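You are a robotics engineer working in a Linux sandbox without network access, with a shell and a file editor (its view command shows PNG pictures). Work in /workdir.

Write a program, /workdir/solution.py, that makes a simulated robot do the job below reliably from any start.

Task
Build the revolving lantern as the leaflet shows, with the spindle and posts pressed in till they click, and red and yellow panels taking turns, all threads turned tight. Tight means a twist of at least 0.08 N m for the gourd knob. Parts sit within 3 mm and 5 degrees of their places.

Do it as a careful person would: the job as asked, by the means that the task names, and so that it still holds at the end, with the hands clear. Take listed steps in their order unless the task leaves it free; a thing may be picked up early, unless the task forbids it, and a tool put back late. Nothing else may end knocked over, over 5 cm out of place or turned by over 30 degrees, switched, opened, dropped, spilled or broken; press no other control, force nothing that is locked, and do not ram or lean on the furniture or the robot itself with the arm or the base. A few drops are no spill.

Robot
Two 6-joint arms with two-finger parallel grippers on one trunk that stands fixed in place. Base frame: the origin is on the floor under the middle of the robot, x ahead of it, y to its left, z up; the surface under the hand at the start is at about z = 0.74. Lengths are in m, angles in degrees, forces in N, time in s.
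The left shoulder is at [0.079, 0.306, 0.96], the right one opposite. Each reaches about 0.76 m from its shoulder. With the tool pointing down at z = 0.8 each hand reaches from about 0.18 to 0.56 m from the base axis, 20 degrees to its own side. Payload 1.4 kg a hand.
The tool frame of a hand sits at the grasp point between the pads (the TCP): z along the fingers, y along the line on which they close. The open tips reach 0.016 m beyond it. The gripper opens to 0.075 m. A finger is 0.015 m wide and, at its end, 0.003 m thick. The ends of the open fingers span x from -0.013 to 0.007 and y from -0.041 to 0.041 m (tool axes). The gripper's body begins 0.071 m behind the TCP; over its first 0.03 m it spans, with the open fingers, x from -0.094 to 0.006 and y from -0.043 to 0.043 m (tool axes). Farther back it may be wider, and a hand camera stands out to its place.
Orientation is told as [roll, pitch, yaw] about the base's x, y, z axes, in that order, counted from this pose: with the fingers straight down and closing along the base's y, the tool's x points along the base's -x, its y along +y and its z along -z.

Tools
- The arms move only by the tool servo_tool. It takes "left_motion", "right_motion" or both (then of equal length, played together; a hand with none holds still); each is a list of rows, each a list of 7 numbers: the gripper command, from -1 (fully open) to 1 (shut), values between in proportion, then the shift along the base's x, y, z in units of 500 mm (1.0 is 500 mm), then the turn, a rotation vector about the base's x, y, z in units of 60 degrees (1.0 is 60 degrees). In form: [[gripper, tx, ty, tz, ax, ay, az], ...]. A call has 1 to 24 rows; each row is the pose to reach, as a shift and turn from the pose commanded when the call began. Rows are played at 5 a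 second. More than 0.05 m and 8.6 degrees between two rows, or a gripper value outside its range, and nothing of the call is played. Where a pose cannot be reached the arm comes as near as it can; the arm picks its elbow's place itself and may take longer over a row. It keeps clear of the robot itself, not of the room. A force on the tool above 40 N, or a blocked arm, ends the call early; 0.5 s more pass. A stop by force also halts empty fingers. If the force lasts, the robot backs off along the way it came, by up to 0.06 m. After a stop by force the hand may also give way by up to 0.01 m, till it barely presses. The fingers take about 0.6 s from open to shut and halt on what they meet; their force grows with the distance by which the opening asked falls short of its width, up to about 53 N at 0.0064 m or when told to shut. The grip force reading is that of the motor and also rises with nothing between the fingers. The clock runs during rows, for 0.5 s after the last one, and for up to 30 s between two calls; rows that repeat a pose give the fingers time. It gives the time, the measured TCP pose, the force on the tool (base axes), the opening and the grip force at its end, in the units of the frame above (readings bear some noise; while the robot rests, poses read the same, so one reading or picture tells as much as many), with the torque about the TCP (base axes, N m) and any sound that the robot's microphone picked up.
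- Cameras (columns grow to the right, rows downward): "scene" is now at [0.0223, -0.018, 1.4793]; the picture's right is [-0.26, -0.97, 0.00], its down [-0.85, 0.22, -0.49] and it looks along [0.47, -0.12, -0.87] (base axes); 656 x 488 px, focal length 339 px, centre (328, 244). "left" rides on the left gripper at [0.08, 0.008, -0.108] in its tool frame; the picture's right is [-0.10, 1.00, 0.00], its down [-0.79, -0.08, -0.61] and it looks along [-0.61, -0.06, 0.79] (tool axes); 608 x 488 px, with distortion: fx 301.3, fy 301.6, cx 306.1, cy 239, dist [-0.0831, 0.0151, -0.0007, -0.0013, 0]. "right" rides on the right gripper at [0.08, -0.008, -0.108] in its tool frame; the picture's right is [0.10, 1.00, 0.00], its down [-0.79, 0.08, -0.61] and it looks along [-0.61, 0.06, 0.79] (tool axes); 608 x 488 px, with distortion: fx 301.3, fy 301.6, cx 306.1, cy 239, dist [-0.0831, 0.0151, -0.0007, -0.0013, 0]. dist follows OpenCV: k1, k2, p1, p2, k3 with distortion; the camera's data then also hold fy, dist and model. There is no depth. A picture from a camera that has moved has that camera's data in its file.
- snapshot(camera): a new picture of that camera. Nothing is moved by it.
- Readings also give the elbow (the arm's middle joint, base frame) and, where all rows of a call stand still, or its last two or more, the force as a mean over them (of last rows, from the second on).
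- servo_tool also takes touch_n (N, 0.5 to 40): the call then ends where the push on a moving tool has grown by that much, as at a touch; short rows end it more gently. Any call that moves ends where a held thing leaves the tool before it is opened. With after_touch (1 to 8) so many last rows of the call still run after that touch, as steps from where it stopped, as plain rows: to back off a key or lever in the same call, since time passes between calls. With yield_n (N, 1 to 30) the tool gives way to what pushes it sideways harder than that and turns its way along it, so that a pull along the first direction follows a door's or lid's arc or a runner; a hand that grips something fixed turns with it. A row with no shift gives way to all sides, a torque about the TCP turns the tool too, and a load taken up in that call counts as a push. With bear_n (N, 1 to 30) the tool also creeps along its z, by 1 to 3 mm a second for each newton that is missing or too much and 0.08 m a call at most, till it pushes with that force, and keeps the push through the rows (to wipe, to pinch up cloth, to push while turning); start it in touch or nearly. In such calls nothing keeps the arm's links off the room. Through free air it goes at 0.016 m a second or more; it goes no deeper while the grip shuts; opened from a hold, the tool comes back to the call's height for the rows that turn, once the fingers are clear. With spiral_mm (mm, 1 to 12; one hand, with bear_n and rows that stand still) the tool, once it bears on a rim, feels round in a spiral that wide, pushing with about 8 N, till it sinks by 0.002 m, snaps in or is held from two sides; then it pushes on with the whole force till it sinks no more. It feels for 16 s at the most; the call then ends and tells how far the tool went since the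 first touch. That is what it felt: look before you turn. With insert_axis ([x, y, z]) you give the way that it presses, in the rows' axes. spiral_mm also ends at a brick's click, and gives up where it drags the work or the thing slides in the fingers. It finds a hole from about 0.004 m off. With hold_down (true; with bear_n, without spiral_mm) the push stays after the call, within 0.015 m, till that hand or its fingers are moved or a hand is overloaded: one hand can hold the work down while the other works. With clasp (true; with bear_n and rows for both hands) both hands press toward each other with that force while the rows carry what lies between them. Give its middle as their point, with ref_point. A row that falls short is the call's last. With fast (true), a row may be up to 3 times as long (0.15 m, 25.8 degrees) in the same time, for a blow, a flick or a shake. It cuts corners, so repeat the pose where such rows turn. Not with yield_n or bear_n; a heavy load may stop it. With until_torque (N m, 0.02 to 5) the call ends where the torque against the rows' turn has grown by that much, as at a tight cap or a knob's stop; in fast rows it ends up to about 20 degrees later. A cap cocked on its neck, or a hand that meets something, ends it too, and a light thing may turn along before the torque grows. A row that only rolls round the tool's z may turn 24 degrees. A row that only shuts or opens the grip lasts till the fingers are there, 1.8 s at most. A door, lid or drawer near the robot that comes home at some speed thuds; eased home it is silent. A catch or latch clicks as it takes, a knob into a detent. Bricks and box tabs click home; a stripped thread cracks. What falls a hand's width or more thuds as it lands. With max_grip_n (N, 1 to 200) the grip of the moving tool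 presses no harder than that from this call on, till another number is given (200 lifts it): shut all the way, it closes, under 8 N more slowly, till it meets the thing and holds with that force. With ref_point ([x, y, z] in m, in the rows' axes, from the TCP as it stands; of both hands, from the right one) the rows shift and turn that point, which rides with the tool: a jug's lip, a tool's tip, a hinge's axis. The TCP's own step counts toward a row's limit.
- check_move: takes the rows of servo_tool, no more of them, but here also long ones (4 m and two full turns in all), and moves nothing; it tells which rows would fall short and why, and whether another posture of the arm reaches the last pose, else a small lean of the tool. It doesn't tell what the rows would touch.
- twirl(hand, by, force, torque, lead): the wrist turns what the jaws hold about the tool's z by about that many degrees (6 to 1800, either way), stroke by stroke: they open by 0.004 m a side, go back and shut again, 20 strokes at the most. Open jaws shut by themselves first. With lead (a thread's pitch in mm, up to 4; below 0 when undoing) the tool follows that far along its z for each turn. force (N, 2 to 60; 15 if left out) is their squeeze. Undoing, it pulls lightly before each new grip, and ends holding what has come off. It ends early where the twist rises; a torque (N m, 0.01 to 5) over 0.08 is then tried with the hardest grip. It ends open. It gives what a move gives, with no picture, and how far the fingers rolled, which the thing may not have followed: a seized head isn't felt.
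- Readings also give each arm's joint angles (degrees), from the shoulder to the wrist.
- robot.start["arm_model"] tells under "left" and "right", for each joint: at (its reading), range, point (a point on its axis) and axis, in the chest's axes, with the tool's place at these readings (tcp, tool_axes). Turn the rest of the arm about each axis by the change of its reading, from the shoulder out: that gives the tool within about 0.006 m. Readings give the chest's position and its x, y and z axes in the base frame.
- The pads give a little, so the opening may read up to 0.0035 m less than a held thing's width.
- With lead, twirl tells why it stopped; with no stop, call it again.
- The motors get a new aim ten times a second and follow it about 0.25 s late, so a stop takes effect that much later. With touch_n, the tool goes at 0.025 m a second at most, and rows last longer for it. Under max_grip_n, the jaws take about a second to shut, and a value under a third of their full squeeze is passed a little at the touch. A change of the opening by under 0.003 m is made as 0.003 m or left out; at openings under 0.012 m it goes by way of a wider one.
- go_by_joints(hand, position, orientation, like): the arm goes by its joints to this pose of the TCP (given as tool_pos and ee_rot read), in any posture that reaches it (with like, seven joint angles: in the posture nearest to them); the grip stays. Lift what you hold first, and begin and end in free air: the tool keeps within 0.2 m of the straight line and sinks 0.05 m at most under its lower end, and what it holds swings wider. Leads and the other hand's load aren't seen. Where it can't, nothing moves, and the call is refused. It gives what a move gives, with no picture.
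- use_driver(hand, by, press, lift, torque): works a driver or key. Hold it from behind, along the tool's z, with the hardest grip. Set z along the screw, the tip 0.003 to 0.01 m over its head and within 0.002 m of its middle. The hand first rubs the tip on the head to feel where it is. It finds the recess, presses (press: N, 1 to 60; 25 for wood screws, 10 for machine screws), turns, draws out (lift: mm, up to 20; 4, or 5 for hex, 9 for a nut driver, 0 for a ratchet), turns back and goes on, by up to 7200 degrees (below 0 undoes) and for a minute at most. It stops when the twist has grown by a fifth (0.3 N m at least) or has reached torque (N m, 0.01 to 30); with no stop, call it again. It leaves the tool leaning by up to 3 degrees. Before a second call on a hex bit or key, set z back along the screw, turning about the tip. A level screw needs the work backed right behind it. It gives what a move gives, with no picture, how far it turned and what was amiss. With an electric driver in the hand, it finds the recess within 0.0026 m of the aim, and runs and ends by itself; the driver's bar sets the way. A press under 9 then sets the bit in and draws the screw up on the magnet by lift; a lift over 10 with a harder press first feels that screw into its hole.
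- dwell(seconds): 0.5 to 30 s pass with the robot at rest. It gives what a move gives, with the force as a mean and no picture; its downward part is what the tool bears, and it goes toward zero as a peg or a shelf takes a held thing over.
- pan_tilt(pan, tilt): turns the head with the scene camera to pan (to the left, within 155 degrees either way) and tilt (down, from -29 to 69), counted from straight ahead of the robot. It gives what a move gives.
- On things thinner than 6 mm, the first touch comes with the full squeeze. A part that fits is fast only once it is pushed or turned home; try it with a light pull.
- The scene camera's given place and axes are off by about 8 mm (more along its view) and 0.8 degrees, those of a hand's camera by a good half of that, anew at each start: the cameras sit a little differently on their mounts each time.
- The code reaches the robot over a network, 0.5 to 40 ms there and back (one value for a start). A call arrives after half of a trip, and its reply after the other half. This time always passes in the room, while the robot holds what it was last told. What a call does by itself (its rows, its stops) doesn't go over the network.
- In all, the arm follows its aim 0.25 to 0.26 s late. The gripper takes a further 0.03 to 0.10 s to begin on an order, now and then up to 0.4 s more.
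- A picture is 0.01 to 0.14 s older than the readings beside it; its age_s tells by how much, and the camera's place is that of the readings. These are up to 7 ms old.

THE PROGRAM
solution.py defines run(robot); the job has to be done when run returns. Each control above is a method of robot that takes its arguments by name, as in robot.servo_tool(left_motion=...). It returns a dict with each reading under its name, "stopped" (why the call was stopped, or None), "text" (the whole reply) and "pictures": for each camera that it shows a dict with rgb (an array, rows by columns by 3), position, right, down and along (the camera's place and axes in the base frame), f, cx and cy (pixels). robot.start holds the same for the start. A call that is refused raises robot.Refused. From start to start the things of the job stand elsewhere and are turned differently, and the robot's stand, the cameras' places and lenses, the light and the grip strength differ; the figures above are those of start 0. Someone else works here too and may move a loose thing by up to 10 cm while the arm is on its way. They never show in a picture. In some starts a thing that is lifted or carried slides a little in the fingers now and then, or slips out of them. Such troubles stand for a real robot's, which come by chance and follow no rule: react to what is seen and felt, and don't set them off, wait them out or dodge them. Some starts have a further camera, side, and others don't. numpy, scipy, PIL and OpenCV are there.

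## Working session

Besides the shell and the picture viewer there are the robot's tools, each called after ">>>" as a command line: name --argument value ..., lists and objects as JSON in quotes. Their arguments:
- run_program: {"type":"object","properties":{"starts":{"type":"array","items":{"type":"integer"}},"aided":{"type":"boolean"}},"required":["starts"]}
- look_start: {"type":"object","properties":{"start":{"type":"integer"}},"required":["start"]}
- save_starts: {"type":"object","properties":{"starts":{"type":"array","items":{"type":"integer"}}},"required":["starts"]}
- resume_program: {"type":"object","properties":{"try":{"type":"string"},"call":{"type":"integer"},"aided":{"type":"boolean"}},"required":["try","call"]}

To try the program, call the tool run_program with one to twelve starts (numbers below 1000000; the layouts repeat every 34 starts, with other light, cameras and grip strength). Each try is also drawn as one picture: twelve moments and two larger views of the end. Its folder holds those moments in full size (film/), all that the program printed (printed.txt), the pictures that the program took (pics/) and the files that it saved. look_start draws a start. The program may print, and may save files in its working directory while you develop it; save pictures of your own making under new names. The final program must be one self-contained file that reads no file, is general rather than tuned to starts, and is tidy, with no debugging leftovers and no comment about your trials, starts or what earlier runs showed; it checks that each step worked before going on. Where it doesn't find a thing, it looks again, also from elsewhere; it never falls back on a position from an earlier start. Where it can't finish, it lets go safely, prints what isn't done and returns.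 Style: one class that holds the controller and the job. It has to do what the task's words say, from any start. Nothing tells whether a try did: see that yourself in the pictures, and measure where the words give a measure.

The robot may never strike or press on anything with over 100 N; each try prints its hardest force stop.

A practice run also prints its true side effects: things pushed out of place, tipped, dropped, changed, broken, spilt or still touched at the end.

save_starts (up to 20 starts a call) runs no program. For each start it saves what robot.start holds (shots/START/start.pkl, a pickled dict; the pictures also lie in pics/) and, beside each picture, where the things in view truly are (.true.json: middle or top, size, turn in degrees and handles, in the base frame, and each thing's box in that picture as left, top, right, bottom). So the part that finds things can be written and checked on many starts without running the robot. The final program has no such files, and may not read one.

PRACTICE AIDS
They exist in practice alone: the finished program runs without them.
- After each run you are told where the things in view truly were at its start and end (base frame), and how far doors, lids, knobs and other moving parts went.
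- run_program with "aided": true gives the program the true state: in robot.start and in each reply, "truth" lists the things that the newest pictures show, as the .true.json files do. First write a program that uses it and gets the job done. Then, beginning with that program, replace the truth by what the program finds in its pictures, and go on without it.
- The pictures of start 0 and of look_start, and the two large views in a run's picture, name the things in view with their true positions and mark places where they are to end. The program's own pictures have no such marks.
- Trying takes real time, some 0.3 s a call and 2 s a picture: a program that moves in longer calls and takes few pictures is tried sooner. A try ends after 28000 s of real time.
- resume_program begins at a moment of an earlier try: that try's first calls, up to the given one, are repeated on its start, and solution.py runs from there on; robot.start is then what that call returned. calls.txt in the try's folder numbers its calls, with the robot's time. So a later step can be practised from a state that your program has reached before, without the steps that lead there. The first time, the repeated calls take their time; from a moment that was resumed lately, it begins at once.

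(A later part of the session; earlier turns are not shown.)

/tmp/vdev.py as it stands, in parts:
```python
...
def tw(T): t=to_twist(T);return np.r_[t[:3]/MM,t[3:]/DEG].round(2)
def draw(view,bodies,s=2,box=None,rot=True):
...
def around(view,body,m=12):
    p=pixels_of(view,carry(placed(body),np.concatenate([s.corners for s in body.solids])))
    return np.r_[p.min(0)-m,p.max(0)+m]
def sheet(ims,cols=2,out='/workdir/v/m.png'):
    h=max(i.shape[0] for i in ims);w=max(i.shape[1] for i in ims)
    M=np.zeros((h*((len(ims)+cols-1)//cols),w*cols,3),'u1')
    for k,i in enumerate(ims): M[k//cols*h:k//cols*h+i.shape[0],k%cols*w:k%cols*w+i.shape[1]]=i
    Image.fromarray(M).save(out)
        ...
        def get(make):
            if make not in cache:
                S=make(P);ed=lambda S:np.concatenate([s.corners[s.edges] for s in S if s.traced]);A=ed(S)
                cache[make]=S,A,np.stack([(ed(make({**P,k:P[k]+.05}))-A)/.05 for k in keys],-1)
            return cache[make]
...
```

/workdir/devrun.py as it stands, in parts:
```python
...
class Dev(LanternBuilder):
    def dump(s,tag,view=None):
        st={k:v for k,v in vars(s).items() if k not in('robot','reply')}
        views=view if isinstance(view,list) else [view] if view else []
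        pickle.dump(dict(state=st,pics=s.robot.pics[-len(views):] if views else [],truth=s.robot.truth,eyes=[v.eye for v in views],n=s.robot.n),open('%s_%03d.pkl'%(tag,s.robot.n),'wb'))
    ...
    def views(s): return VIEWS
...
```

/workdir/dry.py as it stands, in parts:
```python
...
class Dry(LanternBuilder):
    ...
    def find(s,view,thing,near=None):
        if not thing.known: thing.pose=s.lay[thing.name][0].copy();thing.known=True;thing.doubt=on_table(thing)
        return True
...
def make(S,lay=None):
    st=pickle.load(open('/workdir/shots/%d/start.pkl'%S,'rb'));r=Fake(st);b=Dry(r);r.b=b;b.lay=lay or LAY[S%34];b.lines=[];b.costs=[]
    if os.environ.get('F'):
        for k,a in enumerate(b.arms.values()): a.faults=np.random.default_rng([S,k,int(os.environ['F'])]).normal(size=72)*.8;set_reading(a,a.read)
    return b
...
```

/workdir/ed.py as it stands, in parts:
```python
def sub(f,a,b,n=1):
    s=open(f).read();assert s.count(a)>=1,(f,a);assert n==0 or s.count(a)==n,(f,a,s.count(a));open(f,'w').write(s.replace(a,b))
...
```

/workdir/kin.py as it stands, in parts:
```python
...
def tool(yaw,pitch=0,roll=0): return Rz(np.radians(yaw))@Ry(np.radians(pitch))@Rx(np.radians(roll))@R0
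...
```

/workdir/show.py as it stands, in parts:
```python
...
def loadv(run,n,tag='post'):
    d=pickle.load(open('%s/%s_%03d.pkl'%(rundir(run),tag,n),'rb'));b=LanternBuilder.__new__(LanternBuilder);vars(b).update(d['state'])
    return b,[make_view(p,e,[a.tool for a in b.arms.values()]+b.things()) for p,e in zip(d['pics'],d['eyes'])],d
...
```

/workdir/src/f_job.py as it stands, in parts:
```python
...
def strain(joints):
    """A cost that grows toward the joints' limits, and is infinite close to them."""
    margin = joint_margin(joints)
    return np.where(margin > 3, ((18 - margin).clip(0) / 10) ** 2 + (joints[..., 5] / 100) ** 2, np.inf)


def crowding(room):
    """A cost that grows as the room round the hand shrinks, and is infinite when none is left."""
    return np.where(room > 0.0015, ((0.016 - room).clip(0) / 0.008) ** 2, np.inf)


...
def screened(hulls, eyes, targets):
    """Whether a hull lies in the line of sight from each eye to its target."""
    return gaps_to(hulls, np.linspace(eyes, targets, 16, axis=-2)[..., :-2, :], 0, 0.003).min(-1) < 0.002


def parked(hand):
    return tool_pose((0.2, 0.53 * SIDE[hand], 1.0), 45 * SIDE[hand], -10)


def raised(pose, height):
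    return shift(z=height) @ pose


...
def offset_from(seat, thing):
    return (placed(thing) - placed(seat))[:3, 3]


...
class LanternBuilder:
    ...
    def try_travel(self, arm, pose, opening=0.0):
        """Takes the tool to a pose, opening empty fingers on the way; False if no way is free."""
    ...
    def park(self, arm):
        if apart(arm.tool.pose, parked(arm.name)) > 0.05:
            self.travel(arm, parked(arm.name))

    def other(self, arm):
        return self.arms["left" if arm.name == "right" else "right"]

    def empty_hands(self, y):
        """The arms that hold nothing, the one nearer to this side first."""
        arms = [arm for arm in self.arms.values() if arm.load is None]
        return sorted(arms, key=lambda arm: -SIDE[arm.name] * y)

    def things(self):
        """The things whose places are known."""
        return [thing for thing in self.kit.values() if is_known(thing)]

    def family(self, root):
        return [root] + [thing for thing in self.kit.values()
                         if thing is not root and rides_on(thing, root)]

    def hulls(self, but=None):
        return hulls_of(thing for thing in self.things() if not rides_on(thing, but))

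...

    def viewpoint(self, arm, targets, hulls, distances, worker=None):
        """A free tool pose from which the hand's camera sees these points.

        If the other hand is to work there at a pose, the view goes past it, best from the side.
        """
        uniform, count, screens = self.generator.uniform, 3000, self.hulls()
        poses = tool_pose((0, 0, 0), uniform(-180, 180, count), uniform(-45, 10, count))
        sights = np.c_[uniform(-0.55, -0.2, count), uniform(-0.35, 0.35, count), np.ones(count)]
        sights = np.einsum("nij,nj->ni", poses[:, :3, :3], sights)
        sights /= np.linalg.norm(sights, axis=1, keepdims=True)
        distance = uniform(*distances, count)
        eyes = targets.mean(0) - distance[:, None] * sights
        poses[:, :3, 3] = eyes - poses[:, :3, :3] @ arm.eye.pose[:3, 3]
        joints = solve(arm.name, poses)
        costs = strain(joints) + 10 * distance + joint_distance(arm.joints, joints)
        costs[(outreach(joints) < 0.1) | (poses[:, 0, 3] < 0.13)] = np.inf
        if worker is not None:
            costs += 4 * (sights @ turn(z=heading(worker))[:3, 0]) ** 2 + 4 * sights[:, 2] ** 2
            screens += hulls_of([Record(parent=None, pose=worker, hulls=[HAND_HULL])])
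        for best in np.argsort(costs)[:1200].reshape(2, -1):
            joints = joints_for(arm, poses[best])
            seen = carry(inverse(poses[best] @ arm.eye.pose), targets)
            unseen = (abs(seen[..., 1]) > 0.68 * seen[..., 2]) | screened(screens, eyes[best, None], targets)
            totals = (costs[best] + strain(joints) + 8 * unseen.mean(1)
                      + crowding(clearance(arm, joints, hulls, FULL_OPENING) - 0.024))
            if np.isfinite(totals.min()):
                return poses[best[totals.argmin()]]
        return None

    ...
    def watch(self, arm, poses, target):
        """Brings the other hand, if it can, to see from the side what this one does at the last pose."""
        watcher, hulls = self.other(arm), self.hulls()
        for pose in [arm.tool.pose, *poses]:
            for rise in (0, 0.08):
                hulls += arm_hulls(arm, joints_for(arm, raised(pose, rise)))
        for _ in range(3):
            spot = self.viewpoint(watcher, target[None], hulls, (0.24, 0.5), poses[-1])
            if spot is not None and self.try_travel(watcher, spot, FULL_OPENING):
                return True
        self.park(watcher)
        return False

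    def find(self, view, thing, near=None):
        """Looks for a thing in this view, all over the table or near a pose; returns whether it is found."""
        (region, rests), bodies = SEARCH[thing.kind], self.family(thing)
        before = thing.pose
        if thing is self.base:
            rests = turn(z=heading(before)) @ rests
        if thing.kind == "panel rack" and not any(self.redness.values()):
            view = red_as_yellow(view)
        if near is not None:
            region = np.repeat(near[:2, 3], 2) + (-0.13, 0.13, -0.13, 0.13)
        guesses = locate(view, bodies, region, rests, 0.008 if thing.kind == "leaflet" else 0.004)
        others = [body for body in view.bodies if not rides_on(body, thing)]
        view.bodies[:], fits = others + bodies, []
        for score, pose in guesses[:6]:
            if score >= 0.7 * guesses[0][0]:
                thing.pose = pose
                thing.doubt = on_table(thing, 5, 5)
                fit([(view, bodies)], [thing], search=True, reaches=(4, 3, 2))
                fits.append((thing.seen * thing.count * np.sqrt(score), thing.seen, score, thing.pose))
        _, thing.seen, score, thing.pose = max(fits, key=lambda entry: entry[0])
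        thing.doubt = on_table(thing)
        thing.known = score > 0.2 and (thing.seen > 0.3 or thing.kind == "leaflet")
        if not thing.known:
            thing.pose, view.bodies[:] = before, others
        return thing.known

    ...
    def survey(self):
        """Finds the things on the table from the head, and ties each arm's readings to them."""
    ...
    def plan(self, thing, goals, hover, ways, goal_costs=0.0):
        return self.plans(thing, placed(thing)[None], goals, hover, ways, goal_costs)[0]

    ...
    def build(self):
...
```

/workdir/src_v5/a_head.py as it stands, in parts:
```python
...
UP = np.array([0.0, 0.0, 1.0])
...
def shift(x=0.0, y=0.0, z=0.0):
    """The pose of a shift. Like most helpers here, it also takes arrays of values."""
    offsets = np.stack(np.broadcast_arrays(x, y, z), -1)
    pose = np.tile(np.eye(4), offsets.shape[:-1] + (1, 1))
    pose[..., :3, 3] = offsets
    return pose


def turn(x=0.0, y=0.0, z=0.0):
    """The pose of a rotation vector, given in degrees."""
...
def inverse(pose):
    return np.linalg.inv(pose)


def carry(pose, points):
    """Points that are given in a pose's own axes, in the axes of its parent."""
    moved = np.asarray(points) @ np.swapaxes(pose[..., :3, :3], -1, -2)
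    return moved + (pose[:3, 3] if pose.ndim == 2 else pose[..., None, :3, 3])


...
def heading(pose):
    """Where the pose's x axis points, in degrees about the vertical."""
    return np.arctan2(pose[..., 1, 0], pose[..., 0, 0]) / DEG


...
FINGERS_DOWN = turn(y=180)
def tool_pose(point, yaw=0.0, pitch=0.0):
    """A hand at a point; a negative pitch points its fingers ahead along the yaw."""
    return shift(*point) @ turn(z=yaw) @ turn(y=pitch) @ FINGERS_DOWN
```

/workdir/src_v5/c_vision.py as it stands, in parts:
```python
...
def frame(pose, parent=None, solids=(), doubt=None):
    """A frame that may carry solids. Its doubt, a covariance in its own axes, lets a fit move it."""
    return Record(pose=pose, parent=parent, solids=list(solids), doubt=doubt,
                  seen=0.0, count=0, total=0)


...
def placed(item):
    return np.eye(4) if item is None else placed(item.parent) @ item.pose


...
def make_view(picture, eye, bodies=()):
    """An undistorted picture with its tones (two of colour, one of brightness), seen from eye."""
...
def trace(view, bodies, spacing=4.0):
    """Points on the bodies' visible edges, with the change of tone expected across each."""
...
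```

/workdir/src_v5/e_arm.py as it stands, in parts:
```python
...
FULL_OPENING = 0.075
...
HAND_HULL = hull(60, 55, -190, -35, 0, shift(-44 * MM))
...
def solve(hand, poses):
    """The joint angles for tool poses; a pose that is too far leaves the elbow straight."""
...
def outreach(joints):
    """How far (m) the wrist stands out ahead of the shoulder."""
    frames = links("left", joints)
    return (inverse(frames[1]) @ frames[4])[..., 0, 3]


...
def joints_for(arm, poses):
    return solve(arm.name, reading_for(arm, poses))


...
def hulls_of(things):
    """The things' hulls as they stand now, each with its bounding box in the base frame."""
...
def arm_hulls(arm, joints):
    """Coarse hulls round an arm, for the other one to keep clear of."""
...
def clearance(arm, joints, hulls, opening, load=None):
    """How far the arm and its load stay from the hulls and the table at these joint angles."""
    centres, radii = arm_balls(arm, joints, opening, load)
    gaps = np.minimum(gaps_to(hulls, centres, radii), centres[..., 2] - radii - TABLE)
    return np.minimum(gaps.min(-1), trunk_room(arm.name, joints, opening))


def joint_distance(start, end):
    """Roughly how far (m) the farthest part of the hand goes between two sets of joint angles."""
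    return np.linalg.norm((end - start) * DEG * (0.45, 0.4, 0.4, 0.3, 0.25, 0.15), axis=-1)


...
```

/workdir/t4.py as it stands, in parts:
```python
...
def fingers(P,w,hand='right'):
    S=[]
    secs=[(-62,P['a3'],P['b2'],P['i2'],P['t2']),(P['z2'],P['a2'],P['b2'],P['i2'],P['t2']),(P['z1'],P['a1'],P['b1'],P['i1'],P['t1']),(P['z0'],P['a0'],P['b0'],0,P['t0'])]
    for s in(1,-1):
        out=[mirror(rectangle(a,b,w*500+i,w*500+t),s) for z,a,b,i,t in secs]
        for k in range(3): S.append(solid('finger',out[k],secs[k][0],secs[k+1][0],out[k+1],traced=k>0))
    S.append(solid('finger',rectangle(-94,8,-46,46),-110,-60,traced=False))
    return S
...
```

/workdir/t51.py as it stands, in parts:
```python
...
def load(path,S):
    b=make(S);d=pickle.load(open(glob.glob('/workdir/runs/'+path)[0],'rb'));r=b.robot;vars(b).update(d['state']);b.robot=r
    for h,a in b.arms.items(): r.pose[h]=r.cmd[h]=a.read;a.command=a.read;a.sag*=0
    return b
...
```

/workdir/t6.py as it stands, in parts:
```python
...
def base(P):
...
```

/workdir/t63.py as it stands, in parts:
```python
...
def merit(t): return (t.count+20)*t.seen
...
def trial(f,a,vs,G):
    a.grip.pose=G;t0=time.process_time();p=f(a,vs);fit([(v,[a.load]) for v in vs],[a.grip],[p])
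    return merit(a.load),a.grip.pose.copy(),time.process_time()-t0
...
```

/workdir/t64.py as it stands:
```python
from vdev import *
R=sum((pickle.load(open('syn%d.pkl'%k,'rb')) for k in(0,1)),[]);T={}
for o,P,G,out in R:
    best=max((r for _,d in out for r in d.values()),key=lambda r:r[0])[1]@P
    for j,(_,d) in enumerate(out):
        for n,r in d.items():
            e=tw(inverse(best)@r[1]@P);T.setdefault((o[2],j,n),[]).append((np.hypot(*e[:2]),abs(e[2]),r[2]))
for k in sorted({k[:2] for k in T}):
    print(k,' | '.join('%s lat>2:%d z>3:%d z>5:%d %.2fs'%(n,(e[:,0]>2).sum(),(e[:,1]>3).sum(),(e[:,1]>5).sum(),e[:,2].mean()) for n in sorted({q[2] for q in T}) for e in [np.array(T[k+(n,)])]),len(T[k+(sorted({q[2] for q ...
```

```bash
cd /workdir; cat > t65.py <<'E'
from t63 import *
def gen(arm,views,starts,again=()):
    grip,sights=arm.grip,[(v,[arm.load]) for v in views[::-1]]
    before,doubt,fits=grip.pose,grip.doubt,[]
    down=-placed(grip)[2,:3]*(1,0,1)*MM
    fit(sights,[grip],search=True,reaches=(4,2.5,2));fits.append((1.12*merit(arm.load),grip.pose))
    grip.doubt=SLID_IN_GRIP
    for S in (starts,again):
        origin=before if S is starts else max(fits,key=lambda f:f[0])[1]
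        for drop,tilt in S:
            grip.pose=origin@shift(*drop*down)@turn(y=tilt)
            fit(sights,[grip],search=True,reaches=(4,2.5,2));fits.append((merit(arm.load),grip.pose))
    k=np.argmax([f[0] for f in fits]);grip.pose,grip.doubt=fits[k][1],doubt
    return grip.pose if k else before
V=dict(B=B,
 E=lambda a,v:gen(a,v,[(d,t) for d in(0,9,18,27) for t in(-11,0,11)]),
 F=lambda a,v:gen(a,v,[(d,0) for d in(0,9,18,27)],[(-10,0),(-5,0),(5,0),(10,0)]),
 G=lambda a,v:gen(a,v,[(0,0),(9,0),(18,0),(5,-11),(5,11),(17,-11),(17,11)],[(-7,0),(0,0),(7,0)]))
if __name__=='__main__':
    L=[o for o in pickle.load(open('loads.pkl','rb')) if o[6] and not(o[0][-3:] in('328','373') and o[4]<.45)];rng=np.random.default_rng(1);S=[]
    for k,n in dict(post=80,panel=16).items():
        l=[o for o in L if o[2]==k];S+=[l[i] for i in rng.permutation(len(l))[:n]]
    k0=int(sys.argv[1]);res=[]
    for i,o in list(enumerate(S))[k0::2]:
        rng=np.random.default_rng(i)
        b,vs,d=loadv(o[0],o[1]);a=[a for a in b.arms.values() if a.load is not None][0];G=a.grip.pose.copy()
        down=-placed(a.grip)[2,:3]*(1,0,1)*MM;out=[]
        mx=dict(post=24,panel=20,spindle=18).get(o[2],12)
        for drop,x,r in [(0,0,0),(rng.uniform(3,mx),0,0),(rng.uniform(3,mx),rng.normal(0,2),rng.uniform(-15,15))]:
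            G0=G@inverse(shift(*drop*down)@shift(x*MM)@turn(y=r))
            out.append(((drop,x,r),{n:trial(f,a,vs,G0) for n,f in V.items()}))
        res.append((o,a.load.pose,G,out));pickle.dump(res,open('syn%d.pkl'%k0,'wb'))
E
export OMP_NUM_THREADS=1 OPENBLAS_NUM_THREADS=1; time (python3 t65.py 0 & python3 t65.py 1; wait); python3 t64.py
```

```text
('panel', 0) B lat>2:0 z>3:0 z>5:0 0.26s | E lat>2:0 z>3:0 z>5:0 0.63s | F lat>2:0 z>3:0 z>5:0 0.44s | G lat>2:0 z>3:0 z>5:0 0.53s 16
('panel', 1) B lat>2:0 z>3:0 z>5:0 0.26s | E lat>2:0 z>3:0 z>5:0 0.62s | F lat>2:0 z>3:0 z>5:0 0.44s | G lat>2:1 z>3:0 z>5:0 0.53s 16
('panel', 2) B lat>2:0 z>3:0 z>5:0 0.26s | E lat>2:0 z>3:0 z>5:0 0.62s | F lat>2:0 z>3:0 z>5:0 0.44s | G lat>2:1 z>3:0 z>5:0 0.53s 16
('post', 0) B lat>2:1 z>3:0 z>5:0 0.31s | E lat>2:2 z>3:0 z>5:0 0.73s | F lat>2:1 z>3:0 z>5:0 0.52s | G lat>2:2 z>3:1 z>5:1 0.63s 80
('post', 1) B lat>2:4 z>3:4 z>5:3 0.32s | E lat>2:6 z>3:3 z>5:1 0.74s | F lat>2:4 z>3:2 z>5:1 0.53s | G lat>2:6 z>3:4 z>5:4 0.63s 80
('post', 2) B lat>2:16 z>3:17 z>5:13 0.32s | E lat>2:4 z>3:4 z>5:2 0.73s | F lat>2:11 z>3:6 z>5:5 0.52s | G lat>2:5 z>3:4 z>5:4 0.63s 80
real	5m17.039s
user	10m22.172s
sys	0m0.486s
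```

```bash
cd /workdir; cat > t66.py <<'E'
from vdev import *
R=sum((pickle.load(open('syn%d.pkl'%k,'rb')) for k in(0,1)),[])
for o,P,G,out in R:
    bb=max((r for _,d in out for r in d.values()),key=lambda r:r[0]);best=bb[1]@P
    for j,(p,d) in enumerate(out):
        r=d['E'];e=tw(inverse(best)@r[1]@P)
        if np.hypot(*e[:2])>2 or abs(e[2])>3: print(o[:2],o[3],o[4],j,np.round(p,1),e,'merit %.0f best %.0f'%(r[0],bb[0]),'best-vs-recorded',tw(inverse(G@P)@best)[:3])
E
python3 t66.py
```

```text
('027_start325', 215) post 4 0.65 1 [13.3  0.   0. ] [-0.8   1.94 -2.63  0.9   0.34  0.22] merit 70 best 87 best-vs-recorded [-0.02 -0.05  0.25]
('027_start325', 215) post 4 0.65 2 [7.9 2.3 6.4] [-4.18  8.27 -4.64  4.6   2.29 -0.07] merit 71 best 87 best-vs-recorded [-0.02 -0.05  0.25]
('027_start327', 323) post 6 0.48 0 [0 0 0] [-21.86   0.65   0.91   0.28   9.16  -0.1 ] merit 48 best 50 best-vs-recorded [-0.2  -0.23  0.22]
('027_start327', 323) post 6 0.48 1 [6.4 0.  0. ] [-22.4    0.65   1.4    0.27   9.13  -0.18] merit 47 best 50 best-vs-recorded [-0.2  -0.23  0.22]
('027_start327', 323) post 6 0.48 2 [15.  -0.1 -5.3] [-29.54   0.77  15.91   0.32  15.83   0.  ] merit 34 best 50 best-vs-recorded [-0.2  -0.23  0.22]
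('024_start228', 249) post 5 0.53 0 [0 0 0] [-2.44  5.17 -1.41  3.05  1.4  -0.05] merit 67 best 80 best-vs-recorded [ 1.53 -2.86 -5.44]
('024_start228', 249) post 5 0.53 1 [22.  0.  0.] [-3.49  6.94 -1.05  3.7   1.83  0.01] merit 70 best 80 best-vs-recorded [ 1.53 -2.86 -5.44]
('027_start321', 262) post 5 0.72 1 [22.4  0.   0. ] [ 0.9  -1.88 -3.91 -1.34 -0.64 -0.09] merit 79 best 107 best-vs-recorded [ 0.02  0.01 -0.01]
('025_start270', 344) post 6 0.45 1 [11.  0.  0.] [ 2.72 -0.02 -4.82 -0.02 -2.1  -0.08] merit 36 best 47 best-vs-recorded [-0.95  0.19  2.02]
('024_start205', 320) post 6 0.47 1 [20.7  0.   0. ] [-34.92  -0.21  25.5    0.22   8.91  -0.14] merit 37 best 50 best-vs-recorded [ 12.39   0.86 -25.03]
('024_start205', 320) post 6 0.47 2 [ 6.4 -1.1 -4. ] [-35.35  -0.56  26.73  -0.04   7.7    0.03] merit 46 best 50 best-vs-recorded [ 12.39   0.86 -25.03]
('027_start321', 134) post 1 0.79 2 [ 22.4   0.8 -13.2] [-1.14 -2.34 -2.88 -1.66  0.8  -0.05] merit 83 best 131 best-vs-recorded [-0.03 -0.03  0.02]
('027_start326', 294) post 6 0.53 2 [14.9  1.2 -7.4] [-1.64  0.01  3.01 -0.    1.16  0.03] merit 51 best 73 best-vs-recorded [ 0.14  0.11 -0.31]
```

```bash
cd /workdir; cat > t67.py <<'E'
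from show import *
ims=[]
for r,n in [('027_start327',323),('024_start205',320),('025_start270',344)]:
    b,vs,d=loadv(r,n);t=[a for a in b.arms.values() if a.load][0].load
    for v in vs: ims.append(np.ascontiguousarray(draw(v,[t],2,around(v,t,50))))
sheet(ims,6)
E
python3 t67.py
```

```text
(no output)
```

View /workdir/v/m.png

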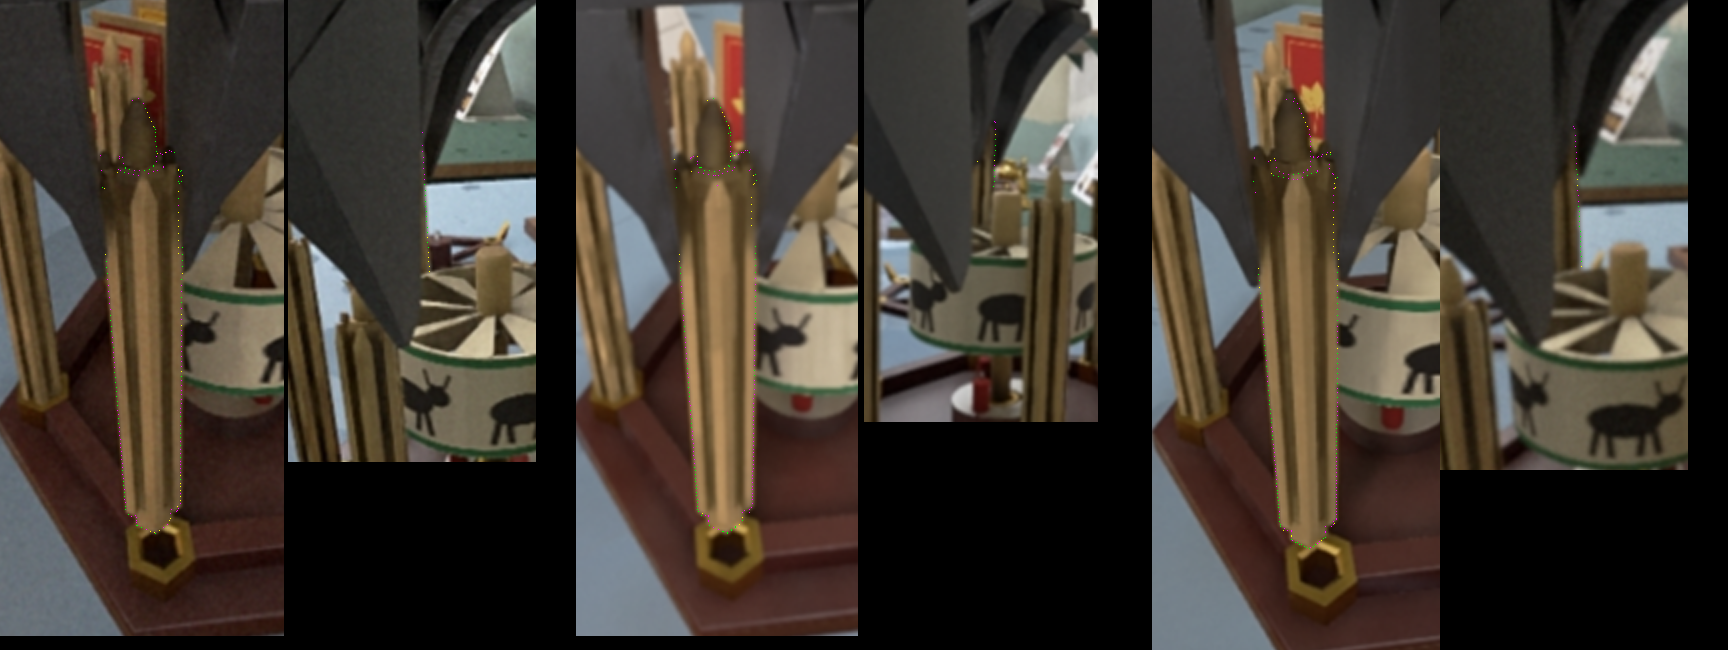

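```bash
cd /workdir; cp -r src src_v6; cat dry.py; cat alldry.sh; cat ed.py
```

```text
"""Offline dry run with ideal arms and eyes."""
from vdev import *
import vdev,traceback
LAY=pickle.load(open('/workdir/layouts.pkl','rb'))
class Refused(Exception): pass
class Fake:
    Refused=Refused
    def __init__(s,st): s.start=st;s.t=0;s.n=0;s.pose={h:read_pose(st,h) for h in SIDE};s.cmd=dict(s.pose);s.w={h:.075 for h in SIDE};s.turned=0;s.b=None;s.minroom=1
    def reply(s,**k):
        r=dict(stopped=None,t=s.t,**k)
        for h in SIDE:
            r[h+'_tool_pos']=s.pose[h][:3,3];r[h+'_ee_rot']=Rotation.from_matrix((s.pose[h]@FINGERS_DOWN)[:3,:3]).as_euler('xyz',degrees=True)
            r[h+'_gripper_width']=s.w[h];r[h+'_moment']=[0,0,.4 if s.turned>2100 else .05]
        return r
    def check_move(s,**k):
        h='left' if 'left_motion' in k else 'right';rows=np.array(k[h+'_motion'])
        q=solve(h,np.array([stepped(s.cmd[h],np.array([r[1:4]*.5,r[4:]*60])) for r in rows]))
        return dict(text='fall short' if joint_margin(q).min()<0 or trunk_room(h,q,.02).min()<-.003 else 'ok')
    def servo_tool(s,**k):
        h='left' if 'left_motion' in k else 'right';rows=np.array(k[h+'_motion']);s.n+=1;s.t+=.2*len(rows)+.6;b=s.b;arm=b.arms[h];ex={}
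        P=[s.cmd[h]]+[stepped(s.cmd[h],np.array([r[1:4]*.5,r[4:]*60])) for r in rows];f=3 if k.get('fast') else 1
        for p,q in zip(P,P[1:]):
            d=np.linalg.norm(step_between(p,q),axis=1)
            assert d[0]<=.05*f and d[1]<=8.6*f,d
        q=solve(h,np.array(P[1:]));err=apart(links(h,q)[-1],np.array(P[1:])).max()
        if err>.003 or joint_margin(q).min()<0: b.log('  unreachable',h,'%.3f %.1f'%(err,joint_margin(q).min()),[f.name for f in traceback.extract_stack()][-6:-1])
        was=s.pose[h];s.cmd[h]=s.pose[h]=P[-1];o=(1-rows[-1,0])*.0375;stop=None
        if o<1e-6: o=(arm.plan.ways.width if arm.load else b.taking)-.001
        if abs(o-s.w[h])>.003 and len(rows)==1: s.t+=.5
        s.w[h]=o
        if arm.load is not None:
            tr=lambda p:true_pose(arm,solve(h,p));T=tr(P[-1]);L=T@arm.grip.pose@arm.load.pose
            low=carry(L,arm.load.skin)[:,2].min()-TABLE
            if low<0: s.pose[h]=raised(P[-1],-low)
            for seat in arm.plan.seats:
                H=holding_at(arm,seat);d=(T-H)[:3,3]
                if seat.parent is not None and d[2]<0 and apart(tr(P[0]),H)<.15 and (np.hypot(*d[:2])<.005 or apart(tr(was),H)<.001):
                    s.pose[h]=reading_for(arm,H)
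                    if d[2]<-.008 and arm.plan.ways.presses: ex['heard']='snap'
        if 'until_torque' in k:
            s.turned+=abs(sum(step_between(p,q)[1][2] for p,q in zip(P,P[1:])))
            if s.turned>2100: stop='torque'
        r=s.reply(**ex);r['stopped']=stop;return r
class Dry(LanternBuilder):
    taking=.028;verbose=False
    def log(s,*a): s.lines.append(' '.join(map(str,a)))
    def hand_view(s,arm): return None
    def scene_view(s): return 'scene'
    def sort_panels(s,view):
        for k,c in enumerate('rryyry'): s.kit['panel %d'%(k+1)].solids[1].colour='red' if c=='r' else 'yellow';s.redness['panel %d'%(k+1)]=(c=='r')*100-k
    def look(s,arm,*a,**k):
        s.robot.t+=.5
        for t in s.kit.values(): t.seen=.8
        if s.kit['knob'].parent is s.kit['crown'] and s.robot.turned>2100: s.kit['knob'].pose=shift(z=KNOB_HOME)
        return 'view'
    def confirm(s,arm,thing,watched=False): s.look(arm)
    def find(s,view,thing,near=None):
        if not thing.known: thing.pose=s.lay[thing.name][0].copy();thing.known=True;thing.doubt=on_table(thing)
        return True
    def survey(s):
        for arm in s.arms.values(): s.park(arm)
        for n in s.lay: s.find(None,s.kit[n])
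        s.sort_panels(None)
        for arm in s.arms.values():
            if s.inspect(s.base.pose[None,:3,3],arm=arm) is None: s.log('no view',arm.name)
    def take(s,thing,plan):
        s.taking=plan.ways.width;s.log('take',thing.name,plan.arm.name,'%.1f'%plan.cost,'t%.0f'%s.robot.t);s.costs.append((thing.name,plan.arm.name[0],plan.cost));super().take(thing,plan)
    def watch(s,arm,poses,target):
        r=super().watch(arm,poses,target)
        if not r and apart(arm.tool.pose,poses[-2])<.03: s.log('  no watcher for',arm.load.name)
        return r
    def attempt(s,step,*a,**k):
        def w(*a):
            try: step(*a)
            except RuntimeError as e: s.log('  TROUBLE',a,e,[f.name for f in traceback.extract_tb(e.__traceback__)][2:]);raise
        return super().attempt(w,*a,**{**k,'tries':min(k.get('tries',2),2)})
def make(S,lay=None):
    st=pickle.load(open('/workdir/shots/%d/start.pkl'%S,'rb'));r=Fake(st);b=Dry(r);r.b=b;b.lay=lay or LAY[S%34];b.lines=[];b.costs=[]
    if os.environ.get('F'):
        for k,a in enumerate(b.arms.values()): a.faults=np.random.default_rng([S,k,int(os.environ['F'])]).normal(size=72)*.8;set_reading(a,a.read)
    return b
if __name__=='__main__':
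    import io,contextlib
    for S in eval(sys.argv[1]):
        b=make(S);t0=time.time();o=io.StringIO()
        with contextlib.redirect_stdout(o): b.build()
        print(S,o.getvalue().split('\n')[-2][:70],'sim %.0f cpu %.0f calls %d'%(b.robot.t,time.time()-t0,b.robot.n),'base',tw(b.base.pose)[[0,1,5]].round(),
              ' '.join('%s%s:%s%.0f'%(n[:2],n[-1] if ' ' in n else '',h,c) for n,h,c in b.costs if c>4 or n in('base','knob','ring')),flush=True)
        for l in dict.fromkeys(b.lines):
            if l.startswith(('  ','no')) or len(sys.argv)>2: print('   ',l[:190])
export OMP_NUM_THREADS=1
python3 dry.py "range(0,17)" > d0.txt 2>&1 & python3 dry.py "range(17,34)" > d1.txt 2>&1; wait; cat d0.txt d1.txt | sed 's/The lantern is built/OK/; s/the job has stopped before//' | cut -c1-170
def sub(f,a,b,n=1):
    s=open(f).read();assert s.count(a)>=1,(f,a);assert n==0 or s.count(a)==n,(f,a,s.count(a));open(f,'w').write(s.replace(a,b))
A='/workdir/src/a_head.py';C='/workdir/src/c_vision.py';D='/workdir/src/d_parts.py';E='/workdir/src/e_arm.py';J='/workdir/src/f_job.py'
```

```bash
cd /workdir; cat > t68.py <<'E'
"""what the watcher sees of the load"""
from dry import *
import io,contextlib
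out=[]
def look(s,arm,*a,**k):
    if k.get('watched') and arm.load is not None:
        w=s.other(arm);v=make_view(s.robot.start['pictures'][w.name],w.eye,[e.tool for e in s.arms.values()]+s.things())
        e=trace(v,[arm.load]);lo=(e.points[:,2]<.06).sum();seat=arm.plan.seats[-1];m=raised(placed(seat),FITTINGS[arm.load.kind].entry)[:3,3]
        th=[t for t in s.family(s.base)];e2=trace(v,th);P=np.array([placed(t) for t in th])[e2.index];pts=np.einsum('nij,nj->ni',P[:,:3,:3],e2.points)+P[:,:3,3]
        side=abs((m-placed(w.eye)[:3,3])@placed(arm.tool)[:3,1])/np.linalg.norm(m-placed(w.eye)[:3,3])
        out.append((arm.load.name if arm.load.kind=='post' else arm.load.kind,len(e.points),lo,(np.linalg.norm(pts-m,axis=1)<.05).sum(),len(pts),side))
    return old(s,arm,*a,**k)
old=Dry.look;Dry.look=look
for S in eval(sys.argv[1]):
    b=make(S)
    with contextlib.redirect_stdout(io.StringIO()) as o: b.build()
    if 'built' not in o.getvalue(): print(S,o.getvalue()[-200:])
    for l in dict.fromkeys(b.lines):
        if l.startswith(('  ','no')): print(S,l[:120])
pickle.dump(out,open(sys.argv[2],'wb'))
E
cat > t69.sh <<'E'
export OMP_NUM_THREADS=1 F=3
python3 t68.py "range(0,34,3)" w0.pkl & python3 t68.py "range(1,34,3)" w1.pkl; wait
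python3 -c "
import pickle,numpy as np
o=pickle.load(open('w0.pkl','rb'))+pickle.load(open('w1.pkl','rb'))
for k in sorted({x[0] for x in o}):
    a=np.array([x[1:] for x in o if x[0]==k],float);a[:,4]*=100;print('%-8s'%k,' | '.join('%s %s'%(n,np.percentile(a[:,i],[0,10,50]).round().astype(int)) for i,n in enumerate(['load','low','mouth','lantern','side'])))
"
E
time bash t69.sh
```

```text
crown    load [460 466 491] | low [460 466 491] | mouth [ 6 11 12] | lantern [497 705 751] | side [48 69 82]
knob     load [16 18 22] | low [16 18 22] | mouth [66 71 80] | lantern [ 876  909 1008] | side [37 37 71]
panel    load [ 48  98 140] | low [41 53 76] | mouth [31 47 66] | lantern [638 711 802] | side [ 7 40 78]
post 1   load [ 1 14 74] | low [ 0  0 45] | mouth [ 9 39 82] | lantern [389 482 519] | side [ 7 75 82]
post 2   load [44 52 82] | low [31 43 45] | mouth [56 71 77] | lantern [486 490 533] | side [22 53 60]
post 3   load [24 70 92] | low [ 0 38 48] | mouth [44 55 65] | lantern [785 826 873] | side [84 85 87]
post 4   load [11 17 50] | low [ 0 13 31] | mouth [26 43 53] | lantern [705 767 902] | side [25 28 60]
post 5   load [0 0 7] | low [0 0 0] | mouth [18 18 21] | lantern [ 908  931 1147] | side [72 72 84]
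post 6   load [10 23 30] | low [0 0 0] | mouth [ 0  2 24] | lantern [609 634 910] | side [65 69 72]
ring     load [11 11 50] | low [11 11 50] | mouth [ 4  8 18] | lantern [290 321 502] | side [28 53 74]
rotor    load [77 89 94] | low [77 85 93] | mouth [ 8 13 18] | lantern [330 386 456] | side [71 77 91]
spindle  load [21 49 60] | low [21 30 35] | mouth [25 25 30] | lantern [421 428 505] | side [58 61 70]
real	1m33.148s
user	3m0.672s
sys	0m2.475s
```

```bash
cd /workdir; python3 - <<'E'
from ed import *
sub(J,'''            seen = carry(inverse(poses[best] @ arm.eye.pose), targets)
            unseen = (abs(seen[..., 1]) > 0.68 * seen[..., 2]) | screened(screens, eyes[best, None], targets)
''','''            unseen = out_of_view(poses[best] @ arm.eye.pose, targets) | screened(screens, eyes[best, None], targets)
''')
sub(J,'''def parked(hand):''','''def out_of_view(eyes, targets):
    """Whether each target is off the picture of a hand's camera, or behind its open fingers."""
    across, down, depth = np.moveaxis(carry(inverse(eyes), targets), -1, 0)
    return (abs(down) > 0.68 * depth) | ((abs(across) > 0.23 * depth) & (down > -0.15 * depth))


def parked(hand):''')
sub(J,'''            spot = self.viewpoint(watcher, target[None], hulls, (0.24, 0.5), poses[-1])''','''            spot = self.viewpoint(watcher, target + np.outer((0, 0.025, 0.05), UP), hulls, (0.24, 0.5), poses[-1])''')
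E
bash t69.sh
```

```text
crown    load [441 465 491] | low [441 465 491] | mouth [ 6 12 13] | lantern [517 660 752] | side [67 69 80]
knob     load [16 19 24] | low [16 19 24] | mouth [63 72 80] | lantern [810 813 955] | side [ 9 29 66]
panel    load [ 41  85 131] | low [14 48 69] | mouth [33 43 60] | lantern [615 695 814] | side [ 1 21 75]
post 1   load [ 0 26 78] | low [ 0  0 47] | mouth [ 3 13 83] | lantern [469 481 527] | side [23 73 85]
post 2   load [56 66 84] | low [33 42 43] | mouth [55 71 77] | lantern [473 485 540] | side [21 51 58]
post 3   load [25 69 89] | low [ 0 36 48] | mouth [33 55 65] | lantern [793 837 887] | side [82 84 85]
post 4   load [15 43 75] | low [ 0 18 36] | mouth [23 33 57] | lantern [698 734 919] | side [24 24 54]
post 5   load [42 43 53] | low [17 18 21] | mouth [32 36 38] | lantern [815 974 998] | side [59 63 63]
post 6   load [30 50 56] | low [ 0 24 31] | mouth [ 0 31 36] | lantern [697 723 846] | side [64 67 69]
ring     load [ 0 11 53] | low [ 0 11 53] | mouth [ 0  8 18] | lantern [  0 311 484] | side [32 51 68]
rotor    load [ 80  96 101] | low [80 96 98] | mouth [12 18 20] | lantern [442 478 566] | side [69 82 93]
spindle  load [48 50 59] | low [25 29 34] | mouth [26 28 32] | lantern [331 447 507] | side [60 67 71]
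```

```bash
cd /workdir; python3 - <<'E'
from ed import *
sub(J,'''        for best in np.argsort(costs)[:1200].reshape(2, -1):
            joints = joints_for(arm, poses[best])
            unseen = out_of_view(poses[best] @ arm.eye.pose, targets) | screened(screens, eyes[best, None], targets)
            totals = (costs[best] + strain(joints) + 8 * unseen.mean(1)
                      + crowding(clearance(arm, joints, hulls, FULL_OPENING) - 0.024))
''','''        able = np.isfinite(costs)
        unseen = out_of_view(poses[able] @ arm.eye.pose, targets) | screened(screens, eyes[able, None], targets)
        costs[able] += 8 * unseen.mean(1)
        for best in np.argsort(costs)[:1200].reshape(2, -1):
            joints = joints_for(arm, poses[best])
            totals = costs[best] + strain(joints) + crowding(clearance(arm, joints, hulls, FULL_OPENING) - 0.024)
''')
E
cat > t70.py <<'E'
from dry import *
b=make(3);b.survey()
import time
for n,t in (('base',b.base.pose[None,:3,3]),):
    t0=time.time();a=b.arms['left']
    poses=tool_pose((0,0,0),0,0)
    b.viewpoint(a,t,b.hulls(),(.26,.45));print(time.time()-t0)
import inspect
src=open('src/f_job.py').read()
def vp(self,arm,targets,hulls,distances,worker=None):
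    import sys
    def tr(frame,ev,arg):
        if frame.f_code.co_name!='viewpoint': return None
        def loc(frame,ev,arg):
            if ev=='return':
                L=frame.f_locals;print(self.fitting,'able',L['able'].sum(),'finite',np.isfinite(L['totals']).sum(),'best %.1f'%L['totals'].min(),'unseen %.1f'%(L['unseen'].mean(1)[np.cumsum(L['able'])[L['best'][L['totals'].argmin()]]-1]))
            return loc
        return loc
    sys.settrace(tr);r=old(self,arm,targets,hulls,distances,worker);sys.settrace(None);return r
old=Dry.viewpoint;Dry.viewpoint=vp
b=make(3);b.build()
E
F=3 python3 t70.py; bash t69.sh
```

```text
0.03515815734863281
None able 1066 finite 496 best 3.5 unseen 0.0
None able 1309 finite 496 best 3.3 unseen 0.0
spindle able 840 finite 28 best 6.7 unseen 0.0
ring able 688 finite 78 best 6.8 unseen 0.0
rotor able 426 finite 32 best 4.6 unseen 0.0
post 1 able 799 finite 19 best 6.0 unseen 0.0
post 2 able 595 finite 3 best 9.8 unseen 0.0
post 3 able 772 finite 55 best 5.1 unseen 0.0
post 4 able 635 finite 6 best 9.8 unseen 0.0
post 5 able 729 finite 31 best 7.7 unseen 0.0
post 6 able 783 finite 9 best 10.4 unseen 0.0
post 6 able 622 finite 509 best 3.1 unseen 0.0
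panel 2 able 250 finite 96 best 8.0 unseen 0.0
panel 5 able 209 finite 26 best 13.4 unseen 1.0
panel 1 able 175 finite 8 best 12.2 unseen 0.7
panel 3 able 200 finite 1 best 15.0 unseen 1.0
panel 4 able 184 finite 17 best 13.2 unseen 0.7
panel 6 able 230 finite 68 best 7.8 unseen 0.0
crown able 165 finite 3 best 11.6 unseen 0.3
crown able 1126 finite 460 best 3.0 unseen 0.0
crown able 145 finite 6 best 12.5 unseen 0.3
The lantern is built.
crown    load [441 465 491] | low [441 465 491] | mouth [ 6 12 13] | lantern [517 660 752] | side [67 69 80]
knob     load [16 19 24] | low [16 19 24] | mouth [63 72 80] | lantern [810 813 955] | side [ 9 29 66]
panel    load [ 41  85 131] | low [14 48 69] | mouth [33 43 60] | lantern [615 695 814] | side [ 1 21 75]
post 1   load [ 0 26 78] | low [ 0  0 47] | mouth [ 3 13 83] | lantern [469 481 527] | side [23 73 85]
post 2   load [56 66 84] | low [33 42 43] | mouth [55 71 77] | lantern [473 485 540] | side [21 51 58]
post 3   load [25 69 89] | low [ 0 36 48] | mouth [33 55 65] | lantern [793 837 887] | side [82 84 85]
post 4   load [15 43 75] | low [ 0 18 36] | mouth [23 33 57] | lantern [698 734 919] | side [24 24 54]
post 5   load [42 43 53] | low [17 18 21] | mouth [32 36 38] | lantern [815 974 998] | side [59 63 63]
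post 6   load [30 55 56] | low [ 0 24 31] | mouth [ 0 31 37] | lantern [697 713 846] | side [67 67 69]
ring     load [ 0 11 53] | low [ 0 11 53] | mouth [ 0  8 18] | lantern [  0 311 484] | side [32 51 68]
rotor    load [ 80  96 101] | low [80 96 98] | mouth [12 18 20] | lantern [442 478 566] | side [69 82 93]
spindle  load [48 50 59] | low [25 29 34] | mouth [26 28 32] | lantern [331 447 507] | side [60 67 71]
```

```bash
cd /workdir; python3 - <<'E'
from ed import *
sub(J,'self.generator.uniform, 3000, self.hulls()','self.generator.uniform, 12000, self.hulls()')
sub(J,'np.argsort(costs)[:1200].reshape(2, -1)','np.argsort(costs)[:4000].reshape(4, -1)')
sub('t68.py',"    return old(s,arm,*a,**k)","        if out[-1][2]<5: print(S,out[-1],'h %.0f'%(offset_from(seat,arm.load)[2]*1000),arm.name,'worker',tw(arm.tool.pose@FINGERS_DOWN).round(),'watcher',tw(w.tool.pose@FINGERS_DOWN).round())\n    return old(s,arm,*a,**k)")
E
time bash t69.sh | cut -c1-220
```

```text
crown    load [439 449 509] | low [439 449 509] | mouth [ 5 12 13] | lantern [501 692 711] | side [70 71 83]
knob     load [18 19 23] | low [18 19 23] | mouth [64 75 79] | lantern [787 861 916] | side [19 58 65]
panel    load [ 40 117 145] | low [ 8 56 73] | mouth [38 48 60] | lantern [606 715 808] | side [ 2 33 78]
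post 1   load [ 6 32 75] | low [ 0 18 46] | mouth [ 7 36 85] | lantern [399 497 529] | side [63 73 82]
post 2   load [54 70 85] | low [39 43 47] | mouth [58 74 78] | lantern [459 515 541] | side [11 58 67]
post 3   load [52 65 91] | low [33 38 49] | mouth [47 61 70] | lantern [654 862 945] | side [66 84 85]
post 4   load [32 77 84] | low [25 39 47] | mouth [36 62 70] | lantern [729 780 962] | side [20 24 59]
post 5   load [43 44 52] | low [20 21 22] | mouth [35 40 43] | lantern [819 880 993] | side [61 62 71]
post 6   load [ 0 44 58] | low [ 0 16 20] | mouth [ 0 23 35] | lantern [  0 757 779] | side [62 63 66]
ring     load [ 5 13 59] | low [ 5 13 59] | mouth [ 6  8 20] | lantern [292 306 574] | side [52 71 77]
rotor    load [ 89  99 112] | low [ 89  98 110] | mouth [10 14 17] | lantern [467 500 561] | side [80 86 88]
spindle  load [ 0 39 60] | low [ 0 29 35] | mouth [ 0 27 32] | lantern [  0 295 536] | side [63 64 74]
real	2m2.510s
user	3m46.373s
sys	0m6.519s
```

```bash
cd /workdir; sed -i "s/'watcher',tw(w.tool.pose@FINGERS_DOWN).round())/'watcher',tw(w.tool.pose@FINGERS_DOWN).round(),file=sys.stderr)/" t68.py; bash t69.sh 2>&1 | grep "worker" | sed 's/np.int64//g; s/np.float64//g' | cut -c1-220
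```

```text
0 ('post 1', 6, (0), (7), 803, (0.895605910151047)) h 21 right worker [ 328. -148.  906.    4.  -34.   13.] watcher [268.  61. 898. -18. -37. -48.]
4 ('post 6', 0, (0), (0), 0, (0.7625346590757546)) h 21 left worker [296.  40. 907.  -8. -19. -46.] watcher [ 200. -530. 1000.   -4.   -9.  -45.]
10 ('spindle', 0, (0), (0), 0, (0.6694052827712004)) h 23 left worker [308. -37. 892. -11. -20. -58.] watcher [ 200. -530. 1000.   -4.   -9.  -45.]
19 ('post 1', 9, (0), (14), 691, (0.8925717029105591)) h 21 right worker [ 320. -190.  906.    2.  -27.    8.] watcher [207.  49. 917. -27. -37. -69.]
```

```bash
cd /workdir; python3 - <<'E'
from ed import *
s=open(J).read()
a=s.index('    def viewpoint(self');b=s.index('    def find(self, view')
s=s[:a]+'''    def go_to_see(self, arm, targets, hulls, distances, worker=None):
        """Takes the hand to where its camera sees these points; returns whether it gets there.

        If the other hand is to work there at a pose, the view goes past it, best from the side.
        """
        uniform, count, screens = self.generator.uniform, 12000, self.hulls()
        poses = tool_pose((0, 0, 0), uniform(-180, 180, count), uniform(-45, 10, count))
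        sights = np.c_[uniform(-0.55, -0.2, count), uniform(-0.35, 0.35, count), np.ones(count)]
        sights = np.einsum("nij,nj->ni", poses[:, :3, :3], sights)
        sights /= np.linalg.norm(sights, axis=1, keepdims=True)
        distance = uniform(*distances, count)
        eyes = targets.mean(0) - distance[:, None] * sights
        poses[:, :3, 3] = eyes - poses[:, :3, :3] @ arm.eye.pose[:3, 3]
        joints = solve(arm.name, poses)
        costs = strain(joints) + 10 * distance + joint_distance(arm.joints, joints)
        if worker is not None:
            costs += 4 * (sights @ turn(z=heading(worker))[:3, 0]) ** 2 + 4 * sights[:, 2] ** 2
            screens += hulls_of([Record(parent=None, pose=worker, hulls=[HAND_HULL])])
        able = np.isfinite(costs) & (outreach(joints) > 0.1) & (poses[:, 0, 3] > 0.13)
        poses, eyes, joints = poses[able], eyes[able], joints_for(arm, poses[able])
        unseen = out_of_view(poses @ arm.eye.pose, targets) | screened(screens, eyes[:, None], targets)
        room = clearance(arm, joints, hulls, FULL_OPENING)
        costs = costs[able] + strain(joints) + 8 * unseen.mean(1) + crowding(room - 0.024)
        for _ in range(6):
            if np.isfinite(costs).any():
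                best = costs.argmin()
                if self.try_travel(arm, poses[best], FULL_OPENING):
                    return True
                costs[joint_distance(joints, joints[best]) < 0.1] = np.inf
        return False

    def inspect(self, targets, *loose, arm=None):
        """Looks at these points from a distance; returns the view, or None if no hand can."""
        for arm in [arm] if arm else self.empty_hands(targets[:, 1].mean()):
            self.park(self.other(arm))
            if self.go_to_see(arm, targets, self.hulls(), (0.26, 0.45)):
                return self.look(arm, *loose)
        return None

    def watch(self, arm, poses, target):
        """Brings the other hand, if it can, to see from the side what this one does at the last pose."""
        watcher, hulls = self.other(arm), self.hulls()
        for pose in [arm.tool.pose, *poses]:
            for rise in (0, 0.08):
                hulls += arm_hulls(arm, joints_for(arm, raised(pose, rise)))
        watching = self.go_to_see(watcher, target + np.outer((0, 0.025, 0.05), UP), hulls, (0.24, 0.5), poses[-1])
        if not watching:
            self.park(watcher)
        return watching

'''+s[b:]
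open(J,'w').write(s)
E
cat > t70.py <<'E'
from dry import *
import resource
old=Dry.go_to_see
def g(s,*a):
    t0=time.time();r=old(s,*a);print(s.fitting,r,'%.2f'%(time.time()-t0),resource.getrusage(0).ru_maxrss//1024,end=' | ');return r
Dry.go_to_see=g
b=make(4);b.build()
E
OMP_NUM_THREADS=1 F=3 python3 t70.py;  time bash t69.sh 2>&1 | sed 's/np.int64//g; s/np.float64//g' | cut -c1-220
```

```text
None True 0.16 134 | None True 0.28 173 | spindle True 0.53 173 | ring True 0.40 173 | rotor True 0.20 173 | post 1 True 0.29 173 | post 2 True 0.38 173 | post 3 True 0.42 173 | post 4 True 0.38 173 | post 5 True 0.32 173 | post 6 True 0.38 173 | post 6 True 0.13 173 | panel 1 True 0.14 173 | panel 2 True 0.10 173 | panel 5 True 0.11 173 | panel 3 True 0.11 173 | panel 4 True 0.11 173 | panel 6 True 0.11 173 | crown True 0.10 173 | crown True 0.25 173 | crown True 0.13 173 | The lantern is built.
0 ('post 1', 6, (0), (7), 803, (0.895605910151047)) h 21 right worker [ 328. -148.  906.    4.  -34.   13.] watcher [268.  61. 898. -18. -37. -48.]
4 ('post 6', 0, (0), (0), 0, (0.7625346590757546)) h 21 left worker [296.  40. 907.  -8. -19. -46.] watcher [ 200. -530. 1000.   -4.   -9.  -45.]
10 ('spindle', 0, (0), (0), 0, (0.6694052827712004)) h 23 left worker [308. -37. 892. -11. -20. -58.] watcher [ 200. -530. 1000.   -4.   -9.  -45.]
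19 ('post 1', 9, (0), (14), 691, (0.8925717029105591)) h 21 right worker [ 320. -190.  906.    2.  -27.    8.] watcher [207.  49. 917. -27. -37. -69.]
crown    load [333 488 509] | low [333 488 509] | mouth [ 5 12 13] | lantern [501 640 711] | side [70 71 83]
knob     load [18 19 24] | low [18 19 24] | mouth [64 75 79] | lantern [787 866 917] | side [19 58 64]
panel    load [ 40 117 145] | low [ 8 56 73] | mouth [38 48 60] | lantern [606 715 808] | side [ 2 33 78]
post 1   load [ 6 32 75] | low [ 0 18 46] | mouth [ 7 36 85] | lantern [399 497 529] | side [63 73 82]
post 2   load [54 66 85] | low [39 42 47] | mouth [58 73 78] | lantern [459 515 541] | side [11 58 67]
post 3   load [52 65 91] | low [33 38 49] | mouth [47 61 70] | lantern [654 862 945] | side [66 84 85]
post 4   load [32 77 84] | low [25 39 47] | mouth [36 61 70] | lantern [725 780 966] | side [24 24 59]
post 5   load [43 44 52] | low [20 21 22] | mouth [35 40 43] | lantern [819 880 993] | side [61 62 71]
post 6   load [ 0 44 58] | low [ 0 16 20] | mouth [ 0 23 35] | lantern [  0 757 779] | side [62 63 66]
ring     load [ 5 13 59] | low [ 5 13 59] | mouth [ 6  8 20] | lantern [292 306 574] | side [52 71 77]
rotor    load [ 89  99 112] | low [ 89  98 110] | mouth [10 14 17] | lantern [467 500 561] | side [80 86 88]
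spindle  load [ 0 39 60] | low [ 0 29 35] | mouth [ 0 27 32] | lantern [  0 295 536] | side [63 64 74]
real	2m22.421s
user	4m29.262s
sys	0m4.046s
```

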